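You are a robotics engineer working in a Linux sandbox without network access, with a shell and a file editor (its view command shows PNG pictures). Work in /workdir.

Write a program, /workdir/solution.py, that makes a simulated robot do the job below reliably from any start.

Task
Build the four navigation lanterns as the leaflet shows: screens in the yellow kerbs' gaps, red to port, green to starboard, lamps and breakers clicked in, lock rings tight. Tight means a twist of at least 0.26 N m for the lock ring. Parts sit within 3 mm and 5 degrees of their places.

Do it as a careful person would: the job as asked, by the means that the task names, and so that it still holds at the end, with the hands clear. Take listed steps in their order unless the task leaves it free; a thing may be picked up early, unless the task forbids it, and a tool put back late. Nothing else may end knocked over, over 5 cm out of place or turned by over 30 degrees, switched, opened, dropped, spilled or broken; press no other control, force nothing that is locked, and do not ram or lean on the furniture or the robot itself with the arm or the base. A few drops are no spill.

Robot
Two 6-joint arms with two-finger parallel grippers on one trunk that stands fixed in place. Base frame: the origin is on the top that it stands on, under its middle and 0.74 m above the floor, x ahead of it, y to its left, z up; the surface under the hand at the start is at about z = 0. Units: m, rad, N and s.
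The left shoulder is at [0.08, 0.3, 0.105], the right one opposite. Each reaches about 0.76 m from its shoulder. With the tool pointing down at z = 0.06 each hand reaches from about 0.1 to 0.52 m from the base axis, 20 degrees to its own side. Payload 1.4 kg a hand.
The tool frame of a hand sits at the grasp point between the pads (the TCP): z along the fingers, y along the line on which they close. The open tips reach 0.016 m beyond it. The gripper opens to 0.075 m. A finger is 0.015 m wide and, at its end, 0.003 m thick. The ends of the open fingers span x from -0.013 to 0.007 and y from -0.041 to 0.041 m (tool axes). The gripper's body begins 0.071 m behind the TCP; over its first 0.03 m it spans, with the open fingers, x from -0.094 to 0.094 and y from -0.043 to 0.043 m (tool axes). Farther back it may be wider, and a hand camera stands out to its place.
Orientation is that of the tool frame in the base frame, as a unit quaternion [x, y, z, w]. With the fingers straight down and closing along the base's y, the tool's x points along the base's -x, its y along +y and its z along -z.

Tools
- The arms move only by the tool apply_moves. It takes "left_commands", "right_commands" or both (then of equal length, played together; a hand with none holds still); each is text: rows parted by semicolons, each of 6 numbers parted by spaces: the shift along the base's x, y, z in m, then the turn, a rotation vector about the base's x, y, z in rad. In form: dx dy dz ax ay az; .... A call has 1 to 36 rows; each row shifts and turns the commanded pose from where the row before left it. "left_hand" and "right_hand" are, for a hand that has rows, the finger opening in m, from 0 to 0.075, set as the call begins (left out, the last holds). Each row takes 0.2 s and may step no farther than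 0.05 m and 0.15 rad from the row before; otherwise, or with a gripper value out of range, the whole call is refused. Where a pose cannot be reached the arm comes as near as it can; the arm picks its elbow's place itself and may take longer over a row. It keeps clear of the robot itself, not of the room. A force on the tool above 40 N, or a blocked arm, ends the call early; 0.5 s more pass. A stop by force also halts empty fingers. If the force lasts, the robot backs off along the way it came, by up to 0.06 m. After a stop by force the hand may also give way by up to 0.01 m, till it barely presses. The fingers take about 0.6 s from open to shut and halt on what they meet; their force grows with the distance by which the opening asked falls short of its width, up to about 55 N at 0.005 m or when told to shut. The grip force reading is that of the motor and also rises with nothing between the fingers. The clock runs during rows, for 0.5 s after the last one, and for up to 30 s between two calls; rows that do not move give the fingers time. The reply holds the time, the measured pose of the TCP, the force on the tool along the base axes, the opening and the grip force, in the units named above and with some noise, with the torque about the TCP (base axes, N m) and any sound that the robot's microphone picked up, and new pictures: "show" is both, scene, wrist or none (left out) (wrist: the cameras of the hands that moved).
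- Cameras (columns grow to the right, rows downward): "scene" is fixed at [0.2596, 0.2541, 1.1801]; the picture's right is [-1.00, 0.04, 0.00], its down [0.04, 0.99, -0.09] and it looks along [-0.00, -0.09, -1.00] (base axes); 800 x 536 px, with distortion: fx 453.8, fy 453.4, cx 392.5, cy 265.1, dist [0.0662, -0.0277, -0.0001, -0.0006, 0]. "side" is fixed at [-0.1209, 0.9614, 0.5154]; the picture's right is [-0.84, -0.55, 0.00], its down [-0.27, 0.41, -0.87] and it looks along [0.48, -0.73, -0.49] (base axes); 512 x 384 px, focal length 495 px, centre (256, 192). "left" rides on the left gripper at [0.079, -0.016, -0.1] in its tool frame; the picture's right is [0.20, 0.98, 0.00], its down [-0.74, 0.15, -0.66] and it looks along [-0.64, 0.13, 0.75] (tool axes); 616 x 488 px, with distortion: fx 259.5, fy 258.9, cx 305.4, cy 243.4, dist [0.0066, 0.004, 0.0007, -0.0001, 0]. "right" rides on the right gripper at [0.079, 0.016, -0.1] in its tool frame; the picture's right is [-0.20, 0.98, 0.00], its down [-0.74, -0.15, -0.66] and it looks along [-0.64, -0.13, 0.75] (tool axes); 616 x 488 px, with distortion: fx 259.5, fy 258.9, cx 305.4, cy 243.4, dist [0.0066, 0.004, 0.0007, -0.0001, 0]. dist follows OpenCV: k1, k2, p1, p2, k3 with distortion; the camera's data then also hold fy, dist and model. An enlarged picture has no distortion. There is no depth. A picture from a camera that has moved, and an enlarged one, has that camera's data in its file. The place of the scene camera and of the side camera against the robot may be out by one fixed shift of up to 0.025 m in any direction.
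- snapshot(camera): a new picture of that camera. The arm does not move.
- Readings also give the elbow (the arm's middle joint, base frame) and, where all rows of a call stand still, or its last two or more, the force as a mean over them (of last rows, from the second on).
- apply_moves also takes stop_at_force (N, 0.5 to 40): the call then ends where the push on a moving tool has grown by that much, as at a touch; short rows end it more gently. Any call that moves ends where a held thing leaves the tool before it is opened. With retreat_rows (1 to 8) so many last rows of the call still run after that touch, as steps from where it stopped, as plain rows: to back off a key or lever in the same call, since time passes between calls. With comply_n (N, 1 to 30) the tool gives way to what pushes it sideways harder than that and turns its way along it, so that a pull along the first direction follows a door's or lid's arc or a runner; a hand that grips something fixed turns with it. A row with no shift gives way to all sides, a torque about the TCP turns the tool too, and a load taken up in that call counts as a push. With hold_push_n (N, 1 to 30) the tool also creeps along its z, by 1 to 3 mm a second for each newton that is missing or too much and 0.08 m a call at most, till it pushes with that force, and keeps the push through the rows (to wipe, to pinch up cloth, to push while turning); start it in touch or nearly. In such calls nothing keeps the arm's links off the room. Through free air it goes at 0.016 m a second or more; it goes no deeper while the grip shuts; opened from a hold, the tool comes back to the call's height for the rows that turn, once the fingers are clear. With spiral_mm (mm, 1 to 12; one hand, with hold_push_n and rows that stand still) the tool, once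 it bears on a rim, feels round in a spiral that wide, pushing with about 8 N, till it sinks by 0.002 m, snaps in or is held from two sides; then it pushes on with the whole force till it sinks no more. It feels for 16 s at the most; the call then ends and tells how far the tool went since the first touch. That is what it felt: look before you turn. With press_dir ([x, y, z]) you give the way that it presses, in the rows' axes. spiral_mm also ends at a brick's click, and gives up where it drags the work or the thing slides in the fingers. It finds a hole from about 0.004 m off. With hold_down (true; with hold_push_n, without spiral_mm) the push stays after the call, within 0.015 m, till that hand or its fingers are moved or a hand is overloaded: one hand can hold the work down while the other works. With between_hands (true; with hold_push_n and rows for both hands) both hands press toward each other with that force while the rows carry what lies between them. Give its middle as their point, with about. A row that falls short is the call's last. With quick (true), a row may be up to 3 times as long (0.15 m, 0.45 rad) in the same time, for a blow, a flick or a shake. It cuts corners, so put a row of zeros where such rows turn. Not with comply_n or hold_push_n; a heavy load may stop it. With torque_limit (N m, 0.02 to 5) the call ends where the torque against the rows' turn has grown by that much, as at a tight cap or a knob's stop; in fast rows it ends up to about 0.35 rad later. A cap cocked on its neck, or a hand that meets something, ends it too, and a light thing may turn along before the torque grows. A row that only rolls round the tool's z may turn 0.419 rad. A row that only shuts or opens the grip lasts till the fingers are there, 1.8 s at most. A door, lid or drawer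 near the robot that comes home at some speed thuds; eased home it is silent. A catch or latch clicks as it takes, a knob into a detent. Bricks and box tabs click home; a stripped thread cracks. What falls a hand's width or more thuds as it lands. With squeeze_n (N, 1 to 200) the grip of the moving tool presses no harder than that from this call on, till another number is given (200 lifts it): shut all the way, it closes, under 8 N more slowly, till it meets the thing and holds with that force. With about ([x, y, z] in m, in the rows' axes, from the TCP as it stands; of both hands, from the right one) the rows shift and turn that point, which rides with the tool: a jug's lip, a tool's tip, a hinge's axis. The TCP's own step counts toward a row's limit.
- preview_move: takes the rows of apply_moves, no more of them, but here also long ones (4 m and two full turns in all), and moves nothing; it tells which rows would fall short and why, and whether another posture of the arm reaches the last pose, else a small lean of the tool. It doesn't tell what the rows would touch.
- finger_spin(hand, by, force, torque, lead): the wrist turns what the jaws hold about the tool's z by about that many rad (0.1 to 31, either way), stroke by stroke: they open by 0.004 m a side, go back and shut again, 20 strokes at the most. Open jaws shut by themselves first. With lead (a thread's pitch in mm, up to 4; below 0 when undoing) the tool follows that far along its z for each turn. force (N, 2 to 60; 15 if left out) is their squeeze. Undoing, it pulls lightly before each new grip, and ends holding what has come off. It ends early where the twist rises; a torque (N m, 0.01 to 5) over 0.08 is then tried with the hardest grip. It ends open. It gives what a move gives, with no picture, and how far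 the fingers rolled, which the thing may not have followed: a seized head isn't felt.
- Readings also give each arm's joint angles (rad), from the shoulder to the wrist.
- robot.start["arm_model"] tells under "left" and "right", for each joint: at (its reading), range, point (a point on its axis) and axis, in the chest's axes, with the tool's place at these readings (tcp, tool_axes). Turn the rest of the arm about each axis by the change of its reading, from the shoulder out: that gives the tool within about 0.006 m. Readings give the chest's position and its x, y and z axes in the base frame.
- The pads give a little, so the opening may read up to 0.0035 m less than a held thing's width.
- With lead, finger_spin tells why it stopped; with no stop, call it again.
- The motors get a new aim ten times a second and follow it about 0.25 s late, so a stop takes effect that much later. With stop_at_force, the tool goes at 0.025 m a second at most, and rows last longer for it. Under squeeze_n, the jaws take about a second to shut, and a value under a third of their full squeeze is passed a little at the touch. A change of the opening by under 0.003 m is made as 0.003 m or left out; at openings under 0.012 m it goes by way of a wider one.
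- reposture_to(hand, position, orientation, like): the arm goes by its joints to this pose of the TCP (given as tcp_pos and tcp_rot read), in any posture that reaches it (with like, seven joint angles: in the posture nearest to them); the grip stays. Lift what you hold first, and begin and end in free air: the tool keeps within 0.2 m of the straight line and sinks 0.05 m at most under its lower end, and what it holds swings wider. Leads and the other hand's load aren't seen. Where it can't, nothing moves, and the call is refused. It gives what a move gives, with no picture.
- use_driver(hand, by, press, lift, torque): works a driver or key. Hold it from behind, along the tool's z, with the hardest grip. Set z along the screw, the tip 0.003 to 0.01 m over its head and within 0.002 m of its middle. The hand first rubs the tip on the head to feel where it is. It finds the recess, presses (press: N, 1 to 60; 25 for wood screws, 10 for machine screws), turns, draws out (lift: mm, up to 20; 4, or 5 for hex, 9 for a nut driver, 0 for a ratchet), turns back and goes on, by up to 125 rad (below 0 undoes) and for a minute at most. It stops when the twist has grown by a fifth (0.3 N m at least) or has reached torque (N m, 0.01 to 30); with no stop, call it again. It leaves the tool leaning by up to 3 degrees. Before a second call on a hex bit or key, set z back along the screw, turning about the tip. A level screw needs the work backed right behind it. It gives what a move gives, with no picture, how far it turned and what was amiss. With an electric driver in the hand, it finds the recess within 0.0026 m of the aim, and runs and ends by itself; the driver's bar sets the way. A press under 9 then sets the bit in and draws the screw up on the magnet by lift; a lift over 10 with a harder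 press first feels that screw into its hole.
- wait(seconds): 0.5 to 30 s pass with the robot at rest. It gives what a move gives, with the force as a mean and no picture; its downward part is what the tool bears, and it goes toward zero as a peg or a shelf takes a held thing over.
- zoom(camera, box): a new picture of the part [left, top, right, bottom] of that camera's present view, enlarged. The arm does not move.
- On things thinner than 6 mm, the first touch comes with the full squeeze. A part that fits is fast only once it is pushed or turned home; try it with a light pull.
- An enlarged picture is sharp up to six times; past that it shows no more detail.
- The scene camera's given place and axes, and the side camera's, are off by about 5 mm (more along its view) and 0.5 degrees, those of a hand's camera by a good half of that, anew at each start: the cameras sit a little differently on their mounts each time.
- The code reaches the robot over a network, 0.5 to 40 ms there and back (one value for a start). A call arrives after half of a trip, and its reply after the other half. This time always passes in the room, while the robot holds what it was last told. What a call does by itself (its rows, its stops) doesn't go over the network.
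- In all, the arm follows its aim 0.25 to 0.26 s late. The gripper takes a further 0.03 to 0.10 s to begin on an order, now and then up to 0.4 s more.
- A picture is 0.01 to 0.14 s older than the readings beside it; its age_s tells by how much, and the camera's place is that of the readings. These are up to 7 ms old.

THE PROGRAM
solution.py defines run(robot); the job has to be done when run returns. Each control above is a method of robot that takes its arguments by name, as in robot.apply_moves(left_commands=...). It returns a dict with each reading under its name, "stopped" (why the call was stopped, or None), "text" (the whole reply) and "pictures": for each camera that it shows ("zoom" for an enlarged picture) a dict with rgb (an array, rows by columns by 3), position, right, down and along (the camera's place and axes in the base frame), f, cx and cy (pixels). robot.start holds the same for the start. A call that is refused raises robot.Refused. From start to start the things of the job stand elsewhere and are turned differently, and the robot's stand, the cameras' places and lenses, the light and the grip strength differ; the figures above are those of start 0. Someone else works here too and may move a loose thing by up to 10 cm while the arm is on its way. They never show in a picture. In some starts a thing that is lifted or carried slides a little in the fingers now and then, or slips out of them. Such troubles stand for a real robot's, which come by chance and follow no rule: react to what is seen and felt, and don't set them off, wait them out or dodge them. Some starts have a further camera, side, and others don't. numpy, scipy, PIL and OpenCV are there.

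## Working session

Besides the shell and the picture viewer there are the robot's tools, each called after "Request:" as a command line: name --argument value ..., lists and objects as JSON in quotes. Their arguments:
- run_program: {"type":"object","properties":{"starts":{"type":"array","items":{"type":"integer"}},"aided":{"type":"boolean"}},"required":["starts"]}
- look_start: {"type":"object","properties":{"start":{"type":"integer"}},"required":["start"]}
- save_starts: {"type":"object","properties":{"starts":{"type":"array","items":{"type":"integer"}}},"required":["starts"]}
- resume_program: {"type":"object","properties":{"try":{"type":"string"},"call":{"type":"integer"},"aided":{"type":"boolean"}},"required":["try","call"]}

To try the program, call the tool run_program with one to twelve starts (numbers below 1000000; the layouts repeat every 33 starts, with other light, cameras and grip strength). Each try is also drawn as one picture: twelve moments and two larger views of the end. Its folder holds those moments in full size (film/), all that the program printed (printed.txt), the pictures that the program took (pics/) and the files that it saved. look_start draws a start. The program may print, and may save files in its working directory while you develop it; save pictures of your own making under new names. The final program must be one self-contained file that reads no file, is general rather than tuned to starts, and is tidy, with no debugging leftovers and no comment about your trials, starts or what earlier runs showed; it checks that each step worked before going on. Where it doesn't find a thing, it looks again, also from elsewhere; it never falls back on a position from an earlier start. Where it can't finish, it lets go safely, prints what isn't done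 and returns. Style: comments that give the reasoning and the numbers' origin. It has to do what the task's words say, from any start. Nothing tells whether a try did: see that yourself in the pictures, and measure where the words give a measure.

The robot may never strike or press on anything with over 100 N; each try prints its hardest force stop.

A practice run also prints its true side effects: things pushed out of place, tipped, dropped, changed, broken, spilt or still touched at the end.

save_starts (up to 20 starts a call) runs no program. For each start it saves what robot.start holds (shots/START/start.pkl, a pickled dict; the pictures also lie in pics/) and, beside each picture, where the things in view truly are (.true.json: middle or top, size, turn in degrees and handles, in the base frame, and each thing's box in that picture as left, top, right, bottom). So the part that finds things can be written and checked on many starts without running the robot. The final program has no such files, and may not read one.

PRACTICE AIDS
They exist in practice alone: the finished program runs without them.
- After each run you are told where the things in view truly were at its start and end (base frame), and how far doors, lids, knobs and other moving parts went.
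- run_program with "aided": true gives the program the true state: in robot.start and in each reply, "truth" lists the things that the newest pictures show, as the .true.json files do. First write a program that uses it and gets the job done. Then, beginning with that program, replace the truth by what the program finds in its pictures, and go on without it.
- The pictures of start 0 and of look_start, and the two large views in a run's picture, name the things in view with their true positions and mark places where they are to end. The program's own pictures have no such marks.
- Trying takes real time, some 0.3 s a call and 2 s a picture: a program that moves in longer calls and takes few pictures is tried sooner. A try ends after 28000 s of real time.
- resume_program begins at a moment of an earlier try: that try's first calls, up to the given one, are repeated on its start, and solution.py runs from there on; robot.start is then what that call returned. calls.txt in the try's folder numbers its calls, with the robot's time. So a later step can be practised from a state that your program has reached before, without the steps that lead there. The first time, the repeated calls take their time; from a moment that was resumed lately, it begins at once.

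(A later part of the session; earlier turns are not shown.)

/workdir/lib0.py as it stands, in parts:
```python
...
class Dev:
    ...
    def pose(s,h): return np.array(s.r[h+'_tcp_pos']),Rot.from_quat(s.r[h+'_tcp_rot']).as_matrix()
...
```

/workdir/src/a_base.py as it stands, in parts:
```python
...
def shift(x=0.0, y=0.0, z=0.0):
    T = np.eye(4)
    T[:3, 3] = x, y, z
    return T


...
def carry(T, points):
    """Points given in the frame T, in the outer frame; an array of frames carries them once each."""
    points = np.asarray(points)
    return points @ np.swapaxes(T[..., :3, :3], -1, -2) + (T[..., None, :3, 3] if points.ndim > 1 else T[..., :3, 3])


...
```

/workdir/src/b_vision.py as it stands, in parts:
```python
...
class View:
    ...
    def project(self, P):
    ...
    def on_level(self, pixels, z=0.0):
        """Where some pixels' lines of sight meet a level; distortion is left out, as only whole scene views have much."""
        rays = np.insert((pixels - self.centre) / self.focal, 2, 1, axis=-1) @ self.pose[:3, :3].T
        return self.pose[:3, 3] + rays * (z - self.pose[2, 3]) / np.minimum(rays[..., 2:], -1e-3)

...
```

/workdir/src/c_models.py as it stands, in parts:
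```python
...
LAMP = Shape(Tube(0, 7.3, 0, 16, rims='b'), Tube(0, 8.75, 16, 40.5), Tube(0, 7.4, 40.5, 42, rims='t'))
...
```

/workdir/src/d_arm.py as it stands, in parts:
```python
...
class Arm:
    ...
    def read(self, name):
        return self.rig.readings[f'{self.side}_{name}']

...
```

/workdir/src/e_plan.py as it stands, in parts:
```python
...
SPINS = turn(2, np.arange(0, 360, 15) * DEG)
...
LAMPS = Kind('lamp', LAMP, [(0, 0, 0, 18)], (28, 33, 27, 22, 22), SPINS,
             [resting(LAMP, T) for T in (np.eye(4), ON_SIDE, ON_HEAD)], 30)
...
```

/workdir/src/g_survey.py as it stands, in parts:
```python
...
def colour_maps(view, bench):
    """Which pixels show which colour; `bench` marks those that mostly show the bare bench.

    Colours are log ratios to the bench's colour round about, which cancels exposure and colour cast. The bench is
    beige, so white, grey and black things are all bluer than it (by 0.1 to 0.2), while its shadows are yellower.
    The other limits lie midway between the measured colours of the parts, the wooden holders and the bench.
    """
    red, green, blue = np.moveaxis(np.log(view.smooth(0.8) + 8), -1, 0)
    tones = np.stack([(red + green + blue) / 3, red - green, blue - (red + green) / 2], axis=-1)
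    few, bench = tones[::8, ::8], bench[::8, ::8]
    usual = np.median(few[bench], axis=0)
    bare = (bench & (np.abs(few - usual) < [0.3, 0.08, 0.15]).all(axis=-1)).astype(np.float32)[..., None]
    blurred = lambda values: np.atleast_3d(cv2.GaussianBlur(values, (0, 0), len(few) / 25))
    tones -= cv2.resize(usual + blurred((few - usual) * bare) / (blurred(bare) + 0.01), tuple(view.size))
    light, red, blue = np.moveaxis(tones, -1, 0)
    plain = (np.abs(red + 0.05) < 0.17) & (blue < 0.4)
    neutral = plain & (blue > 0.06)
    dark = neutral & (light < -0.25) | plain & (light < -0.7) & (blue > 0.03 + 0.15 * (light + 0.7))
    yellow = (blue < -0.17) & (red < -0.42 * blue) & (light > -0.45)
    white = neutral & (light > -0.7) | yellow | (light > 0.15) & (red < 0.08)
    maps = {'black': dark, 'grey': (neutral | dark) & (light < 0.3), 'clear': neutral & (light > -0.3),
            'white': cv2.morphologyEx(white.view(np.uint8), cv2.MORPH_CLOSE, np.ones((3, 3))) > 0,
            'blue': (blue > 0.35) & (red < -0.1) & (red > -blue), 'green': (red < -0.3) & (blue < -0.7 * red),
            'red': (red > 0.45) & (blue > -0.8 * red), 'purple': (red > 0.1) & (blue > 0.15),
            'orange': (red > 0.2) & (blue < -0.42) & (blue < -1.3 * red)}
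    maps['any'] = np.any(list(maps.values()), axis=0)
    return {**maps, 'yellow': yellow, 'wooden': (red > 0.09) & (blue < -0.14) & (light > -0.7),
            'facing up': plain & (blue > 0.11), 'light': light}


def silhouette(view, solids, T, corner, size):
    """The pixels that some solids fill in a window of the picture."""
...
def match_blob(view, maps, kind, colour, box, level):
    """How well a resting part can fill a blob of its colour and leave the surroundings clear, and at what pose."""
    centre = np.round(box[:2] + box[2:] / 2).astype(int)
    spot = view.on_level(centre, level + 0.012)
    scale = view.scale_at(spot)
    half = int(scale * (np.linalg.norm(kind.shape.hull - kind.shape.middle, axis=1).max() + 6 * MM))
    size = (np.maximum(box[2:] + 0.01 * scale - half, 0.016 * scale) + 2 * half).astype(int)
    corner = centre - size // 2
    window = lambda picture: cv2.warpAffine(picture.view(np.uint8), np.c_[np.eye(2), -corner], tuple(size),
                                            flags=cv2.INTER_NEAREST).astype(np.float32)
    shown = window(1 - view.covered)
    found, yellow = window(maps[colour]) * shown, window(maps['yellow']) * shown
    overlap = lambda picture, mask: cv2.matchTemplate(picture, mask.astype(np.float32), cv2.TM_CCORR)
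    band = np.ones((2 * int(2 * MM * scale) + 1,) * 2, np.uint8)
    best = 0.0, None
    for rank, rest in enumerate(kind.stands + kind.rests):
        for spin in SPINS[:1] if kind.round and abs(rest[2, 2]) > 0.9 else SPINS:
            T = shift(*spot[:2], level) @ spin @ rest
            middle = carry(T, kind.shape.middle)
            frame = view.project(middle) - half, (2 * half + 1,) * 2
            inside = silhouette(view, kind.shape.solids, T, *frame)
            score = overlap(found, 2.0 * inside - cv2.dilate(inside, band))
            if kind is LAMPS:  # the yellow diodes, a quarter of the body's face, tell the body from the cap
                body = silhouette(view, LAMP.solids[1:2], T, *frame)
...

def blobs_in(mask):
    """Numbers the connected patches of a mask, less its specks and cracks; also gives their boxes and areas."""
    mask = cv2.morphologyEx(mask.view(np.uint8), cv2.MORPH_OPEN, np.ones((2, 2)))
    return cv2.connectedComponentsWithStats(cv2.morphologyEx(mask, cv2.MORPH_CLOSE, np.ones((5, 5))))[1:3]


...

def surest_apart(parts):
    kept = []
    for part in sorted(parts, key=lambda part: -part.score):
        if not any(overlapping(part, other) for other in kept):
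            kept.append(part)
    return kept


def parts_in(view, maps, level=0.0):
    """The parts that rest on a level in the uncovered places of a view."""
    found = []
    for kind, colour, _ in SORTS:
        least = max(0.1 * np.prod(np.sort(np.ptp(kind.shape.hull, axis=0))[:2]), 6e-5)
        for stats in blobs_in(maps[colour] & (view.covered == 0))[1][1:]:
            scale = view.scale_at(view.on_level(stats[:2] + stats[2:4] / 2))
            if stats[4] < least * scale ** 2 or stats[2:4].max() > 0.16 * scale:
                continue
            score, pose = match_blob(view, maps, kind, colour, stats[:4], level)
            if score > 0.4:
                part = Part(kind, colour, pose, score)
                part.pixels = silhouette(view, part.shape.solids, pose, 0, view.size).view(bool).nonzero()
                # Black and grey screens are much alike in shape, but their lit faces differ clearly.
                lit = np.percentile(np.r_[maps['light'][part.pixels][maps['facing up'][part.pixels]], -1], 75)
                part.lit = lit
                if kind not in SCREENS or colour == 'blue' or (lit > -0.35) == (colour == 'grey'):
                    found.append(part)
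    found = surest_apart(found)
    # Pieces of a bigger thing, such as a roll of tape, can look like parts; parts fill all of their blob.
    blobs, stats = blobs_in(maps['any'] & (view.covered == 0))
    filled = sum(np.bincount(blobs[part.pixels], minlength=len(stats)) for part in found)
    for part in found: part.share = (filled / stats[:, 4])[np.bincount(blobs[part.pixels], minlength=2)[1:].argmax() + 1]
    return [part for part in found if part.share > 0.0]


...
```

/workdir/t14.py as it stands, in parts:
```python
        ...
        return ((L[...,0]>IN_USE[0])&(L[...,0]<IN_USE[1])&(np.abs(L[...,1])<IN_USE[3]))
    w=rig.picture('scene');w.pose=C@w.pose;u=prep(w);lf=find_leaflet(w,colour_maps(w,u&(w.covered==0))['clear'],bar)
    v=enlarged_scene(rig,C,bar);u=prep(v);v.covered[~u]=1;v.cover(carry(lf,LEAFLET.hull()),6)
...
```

View /tmp/m1.png

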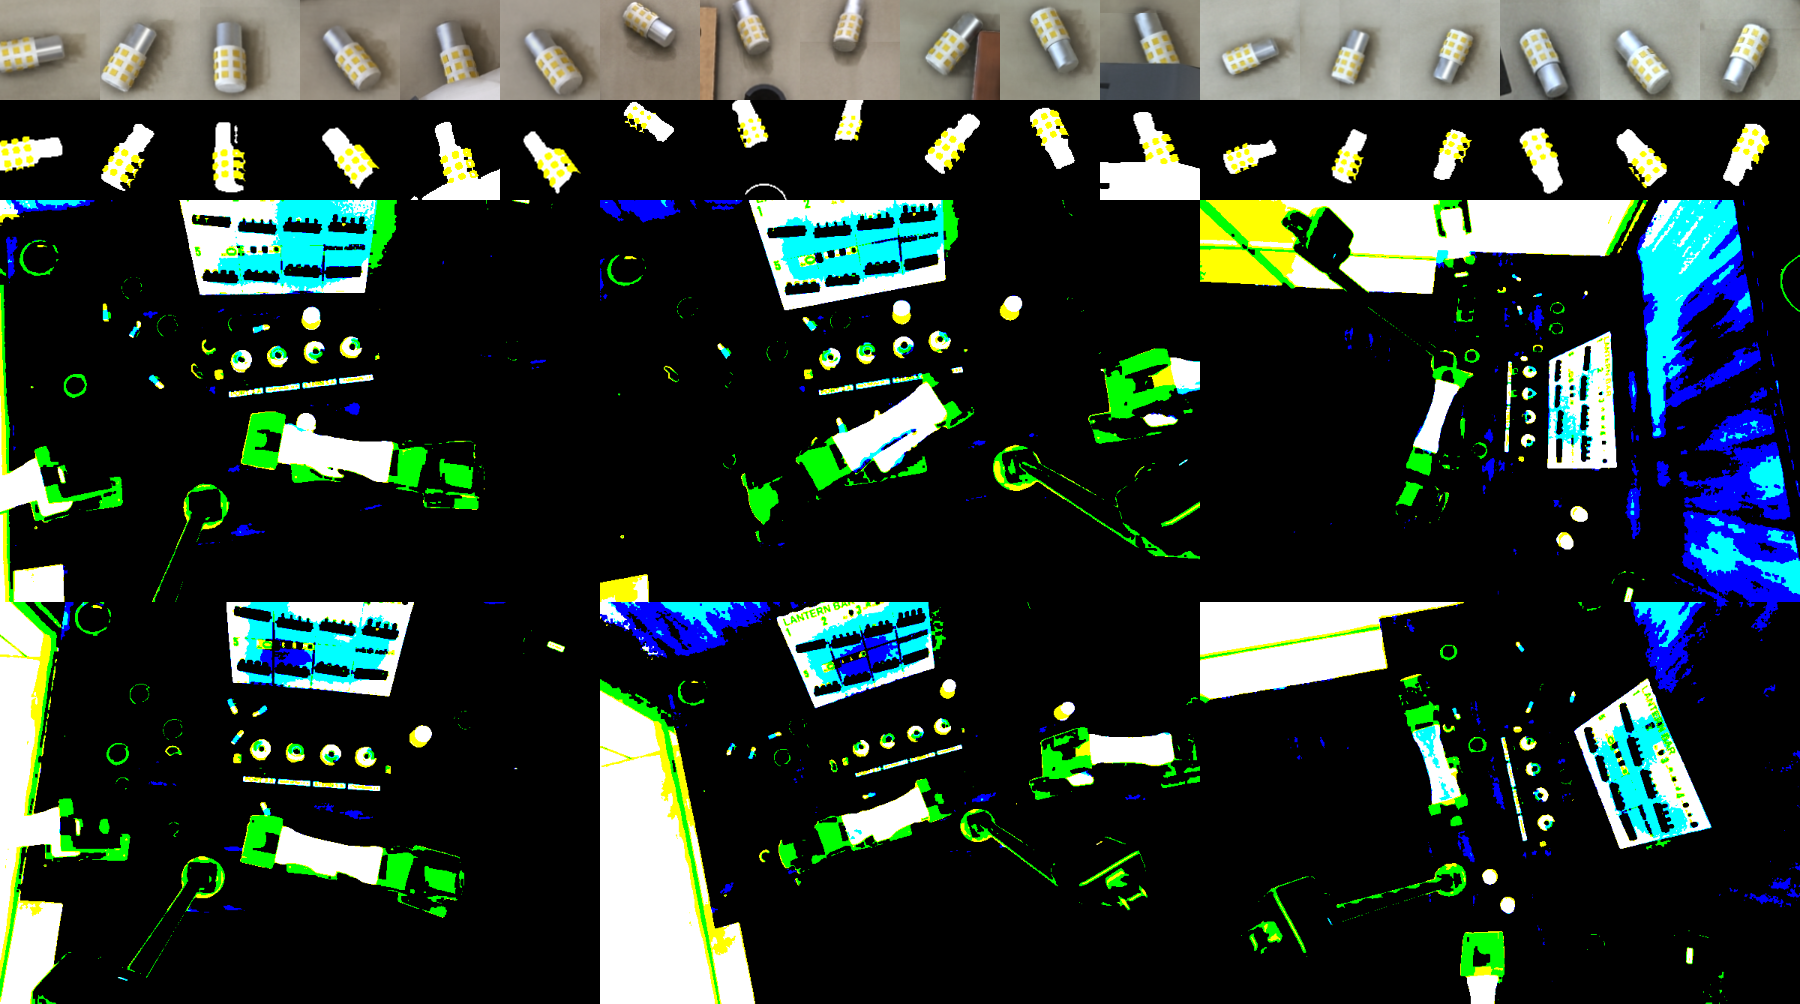

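```bash
cd /workdir && python3 - <<'EOF'
p='/workdir/src/g_survey.py';s=open(p).read()
s=s.replace("white = neutral & (light > -0.7) | yellow | (light > 0.15) & (red < 0.08)","white = neutral | yellow | (light > 0.15) & (red < 0.08)")
s=s.replace("yellow = (blue < -0.17) & (red < -0.42 * blue) & (light > -0.45)","yellow = (blue < -0.22) & (red < -0.45 * blue) & (light > -0.6)")
a=s.index("    best = 0.0, None\n    for rank");b=s.index("def blobs_in")
s=s[:a]+'''    best = 0.0, 0.0, None
    for rank, rest in enumerate(kind.stands + kind.rests):
        for spin in SPINS[:1] if kind.round and abs(rest[2, 2]) > 0.9 else SPINS:
            T = shift(*spot[:2], level) @ spin @ rest
            middle = carry(T, kind.shape.middle)
            frame = view.project(middle) - half, (2 * half + 1,) * 2
            inside = silhouette(view, kind.shape.solids, T, *frame)
            filled, seen = overlap(found, 1.5 * inside - 0.5 * cv2.dilate(inside, band)), overlap(shown, inside)
            if kind is LAMPS:  # the yellow diodes, a fifth of the body's face, tell the body from the cap
                body = silhouette(view, LAMP.solids[1:2], T, *frame)
                filled *= np.clip(overlap(yellow, 2.0 * body - inside) / (0.2 * body.sum()), 0.1, 1)
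            # Of two like readings the usual rest wins, and one that is in sight.
            gain = (filled - 0.7 * (seen - filled) - 0.1 * (inside.sum() - seen)) * (0.9 if rank else 1)
            _, top, _, at = cv2.minMaxLoc(gain)
            if top > best[0]:
                best = (top, filled[at[::-1]] / inside.sum(),
                        shift(*view.on_level(corner + at + half, middle[2]) - middle) @ T)
    return best


'''+s[b:]
s=s.replace('''    """How well a resting part can fill a blob of its colour and leave the surroundings clear, and at what pose."""''','''    """Lays a resting part over a blob of its colour. Gives the pixels gained, the share that is filled, the pose."""''')
s=s.replace("score, pose = match_blob(","gain, score, pose = match_blob(")
s=s.replace("                    found.append(part)\n    found = surest_apart(found)","                    found.append((gain, part))\n    found = those_apart(part for _, part in sorted(found, key=lambda one: -one[0]))")
s=s.replace('''def surest_apart(parts):
    kept = []
    for part in sorted(parts, key=lambda part: -part.score):''','''def those_apart(parts):
    kept = []
    for part in parts:''')
s=s.replace("for part in found if part.share > 0.0","for part in found if part.share > 0.45")
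open(p,'w').write(s)
EOF
sed -i "s/colour_maps(w,u&(w.covered==0))\['clear'\]/colour_maps(w,u\&(w.covered==0)\&(carry(inv(bar),w.on_level(np.moveaxis(np.indices(w.size),0,-1).swapaxes(0,1)))[...,0]<.04))['clear']/" t14.py; python3 t14.py 0 1 2 3 4 5 6 7 8 9 10 11 2>&1
```

```text
leaflet [ 0.22  0.08 -0.   -0.03  0.03] 25.015267182361836 321.94800000000004
0 11.7 24
   blaloc 0.45/0.8 REST, blaloc 0.86/0.7, blaloc 0.88/0.6 REST, blaloc 0.89/0.7, blaloc 0.92/0.9, blaloc 0.93/0.9, blawid 0.86/0.8 L-0.92, blawid 0.88/0.7 L-0.83, blunar 0.81/0.8 L-0.83, clelen 0.97/1.0, clelen 0.97/1.0, grelen 0.96/1.0, gremed 0.88/0.8 L-0.05, orabre 0.87/0.9, purbre 0.88/0.9, purbre 0.91/0.9, redbre 0.92/0.6 REST, redbre 0.93/0.9, redlen 0.71/0.6 REST, redlen 0.86/1.0, whilam 0.79/0.9, whilam 0.79/1.0, whilam 0.82/0.9, whilam 0.86/0.9
leaflet [ 0.17  0.02 -0.04 -0.01 -0.05] 27.937351937529034 256.014
1 9.4 19
   blaloc 0.68/0.6 REST, blaloc 0.68/0.7 REST, blaloc 0.93/0.8, blaloc 0.95/0.9, blaloc 0.96/0.9, blaloc 0.96/0.9, blawid 0.92/1.0 L-0.86, blunar 0.88/0.8 L-0.24, clelen 0.96/1.0, grelen 0.95/1.0, gremed 0.93/1.0 L-0.03, purbre 0.53/1.0, redbre 0.88/1.0, redlen 0.71/0.6 REST, redlen 0.91/1.0, whilam 0.72/1.0, whilam 0.76/1.0, whilam 0.78/1.0, whilam 0.83/1.0
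leaflet [0.17 0.03 0.01 0.   0.03] 30.171887338539243 324.621
2 9.8 18
   blaloc 0.73/0.5 REST, blaloc 0.93/0.8, blaloc 0.95/0.9, blaloc 0.95/0.9, blaloc 0.95/0.9, blawid 0.53/0.9 L-0.79, blawid 0.56/0.6 L-1.00 REST, blawid 0.92/0.9 L-0.90, blunar 0.87/0.8 L-0.22, clelen 0.96/1.0, clelen 0.97/1.0, grelen 0.47/1.0, orabre 0.87/0.9, purbre 0.82/1.0, purbre 0.89/1.0, redlen 0.79/0.6 REST, whilam 0.81/0.9, whilam 0.81/0.9 REST
leaflet [ 0.21 -0.07 -0.02 -0.02  0.03] 27.0779152448328 326.403
3 10.4 19
   blaloc 0.47/0.7 REST, blaloc 0.89/0.7, blaloc 0.92/0.8, blaloc 0.93/0.8, blaloc 0.93/0.9, blawid 0.84/0.9 L-0.91, blawid 0.86/1.0 L-0.90, clelen 0.97/1.0, clelen 0.98/1.0, grelen 0.98/1.0, gremed 0.70/1.0 L-0.03, orabre 0.85/0.9, purbre 0.88/1.0, purbre 0.90/0.9, redbre 0.87/0.9, redlen 0.83/1.0, whilam 0.53/1.0, whilam 0.68/1.0, whilam 0.79/1.0
leaflet [ 0.16  0.04 -0.02 -0.01  0.02] 27.421689921911295 317.493
4 9.3 20
   blaloc 0.89/0.8, blaloc 0.91/0.8, blaloc 0.92/0.8, blaloc 0.92/0.8, blawid 0.90/0.9 L-0.85, blawid 0.92/0.9 L-0.82, blunar 0.84/0.7 L-0.44, clelen 0.97/1.0, clelen 0.97/1.0, grelen 0.93/1.0, gremed 0.77/0.9 L-0.12, orabre 0.87/0.9, purbre 0.75/1.0, purbre 0.77/1.0, redbre 0.86/0.9, redlen 0.84/1.0, whilam 0.76/0.8, whilam 0.78/0.8, whilam 0.79/0.9, whilam 0.79/1.0
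leaflet [ 0.17 -0.08  0.03  0.02 -0.  ] 33.26585943224568 294.327
5 11.6 22
   blaloc 0.56/0.6 REST, blaloc 0.69/0.6 REST, blaloc 0.77/0.6 REST, blaloc 0.93/0.9, blaloc 0.95/0.9, blaloc 0.96/0.9, blawid 0.93/1.0 L-0.76, blawid 0.93/1.0 L-0.96, blunar 0.90/0.8 L-0.39, clelen 0.97/1.0, clelen 0.97/1.0, grelen 0.94/1.0, gremed 0.94/0.9 L-0.09, orabre 0.86/1.0, purbre 0.80/1.0, purbre 0.86/1.0, redbre 0.87/1.0, redlen 0.71/0.6 REST, redlen 0.87/1.0, whilam 0.73/0.9, whilam 0.74/1.0, whilam 0.81/1.0
leaflet [ 0.08 -0.02 -0.01 -0.02  0.02] 27.249802583372045 311.25600000000003
6 11.6 20
   blaloc 0.90/0.7, blaloc 0.92/0.8, blaloc 0.93/0.9, blaloc 0.94/0.9, blawid 0.91/0.9 L-0.76, blawid 0.91/1.0 L-0.78, blunar 0.88/0.9 L-0.15, clelen 0.97/1.0, clelen 0.97/1.0, grelen 0.74/1.0, gremed 0.93/0.9 L-0.01, orabre 0.85/0.9, purbre 0.86/0.9, purbre 0.88/1.0, redbre 0.80/0.7 REST, redbre 0.86/0.9, whilam 0.42/0.9 REST, whilam 0.55/0.9, whilam 0.60/1.0, whilam 0.62/1.0
leaflet [ 0.18  0.02 -0.01 -0.01  0.  ] 27.937351937529034 299.67299999999994
7 9.2 21
   blaloc 0.87/0.7 REST, blaloc 0.91/0.8, blaloc 0.95/0.9, blaloc 0.95/0.9, blaloc 0.96/0.9, blawid 0.87/0.7 L-1.07, blawid 0.89/0.8 L-0.78, blawid 0.92/0.9 L-0.78, blunar 0.86/0.8 L-0.26, clelen 0.97/1.0, grelen 0.96/1.0, orabre 0.89/1.0, purbre 0.87/1.0, purbre 0.88/0.9, redbre 0.89/0.9, redbre 0.92/0.7 REST, redlen 0.68/0.7 REST, redlen 0.89/1.0, whilam 0.80/1.0, whilam 0.82/1.0, whilam 0.83/0.9
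leaflet [ 0.21 -0.04 -0.   -0.01  0.02] 28.453013953146773 313.038
8 9.1 22
   blaloc 0.78/0.7 REST, blaloc 0.87/0.6 REST, blaloc 0.92/0.8, blaloc 0.94/0.9, blaloc 0.96/0.9, blawid 0.86/0.6 L-1.09 REST, blawid 0.90/0.8 L-0.97, blawid 0.92/1.0 L-0.91, blunar 0.84/0.7 L-0.38, clelen 0.94/1.0, clelen 0.96/1.0, grelen 0.94/1.0, gremed 0.91/0.9 L-0.08, orabre 0.91/0.9, purbre 0.86/1.0, purbre 0.89/0.9, redbre 0.92/0.9, redlen 0.72/0.6 REST, redlen 0.90/1.0, whilam 0.74/1.0, whilam 0.80/0.9, whilam 0.81/0.9
leaflet [ 0.2   0.04  0.03 -0.03  0.08] 25.530929197979574 363.82500000000005
9 8.8 20
   blaloc 0.58/0.7 REST, blaloc 0.93/0.8, blaloc 0.95/0.9, blaloc 0.95/0.9, blawid 0.46/0.6 L-0.97, blawid 0.91/1.0 L-0.89, blunar 0.89/0.7 L-0.37, clelen 0.96/1.0, clelen 0.97/1.0, grelen 0.70/1.0, gremed 0.78/0.9 L-0.09, orabre 0.80/0.9, purbre 0.78/1.0, purbre 0.85/0.8, redbre 0.81/0.9, redlen 0.80/0.6 REST, redlen 0.91/1.0, whilam 0.76/0.9, whilam 0.76/0.9, whilam 0.79/1.0
leaflet [ 0.19 -0.03 -0.01 -0.05  0.03] 21.40563307303765 325.512
10 9.1 19
   blaloc 0.83/0.5 REST, blaloc 0.95/0.9, blaloc 0.95/0.9, blaloc 0.96/0.9, blawid 0.94/1.0 L-0.97, clelen 0.96/1.0, clelen 0.97/1.0, grelen 0.96/1.0, gremed 0.91/0.5 L-0.15, orabre 0.85/1.0, purbre 0.82/1.0, purbre 0.83/1.0, redbre 0.84/1.0, redlen 0.77/0.5 REST, redlen 0.92/1.0, whilam 0.67/1.0, whilam 0.75/1.0, whilam 0.77/0.9, whilam 0.82/0.9
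leaflet [ 0.19 -0.05  0.03 -0.02  0.02] 26.734140567754306 319.275
11 12.7 19
   blaloc 0.90/0.8, blaloc 0.91/0.8, blaloc 0.93/0.9, blaloc 0.95/0.9, blawid 0.91/1.0 L-0.91, blawid 0.92/0.9 L-0.88, clelen 0.96/1.0, clelen 0.97/1.0, grelen 0.93/1.0, orabre 0.89/0.9, orabre 0.93/0.5 REST, purbre 0.91/1.0, purbre 0.91/1.0, redbre 0.93/0.9, redlen 0.97/1.0, whilam 0.67/1.0, whilam 0.67/1.0, whilam 0.69/0.5, whilam 0.74/1.0
```

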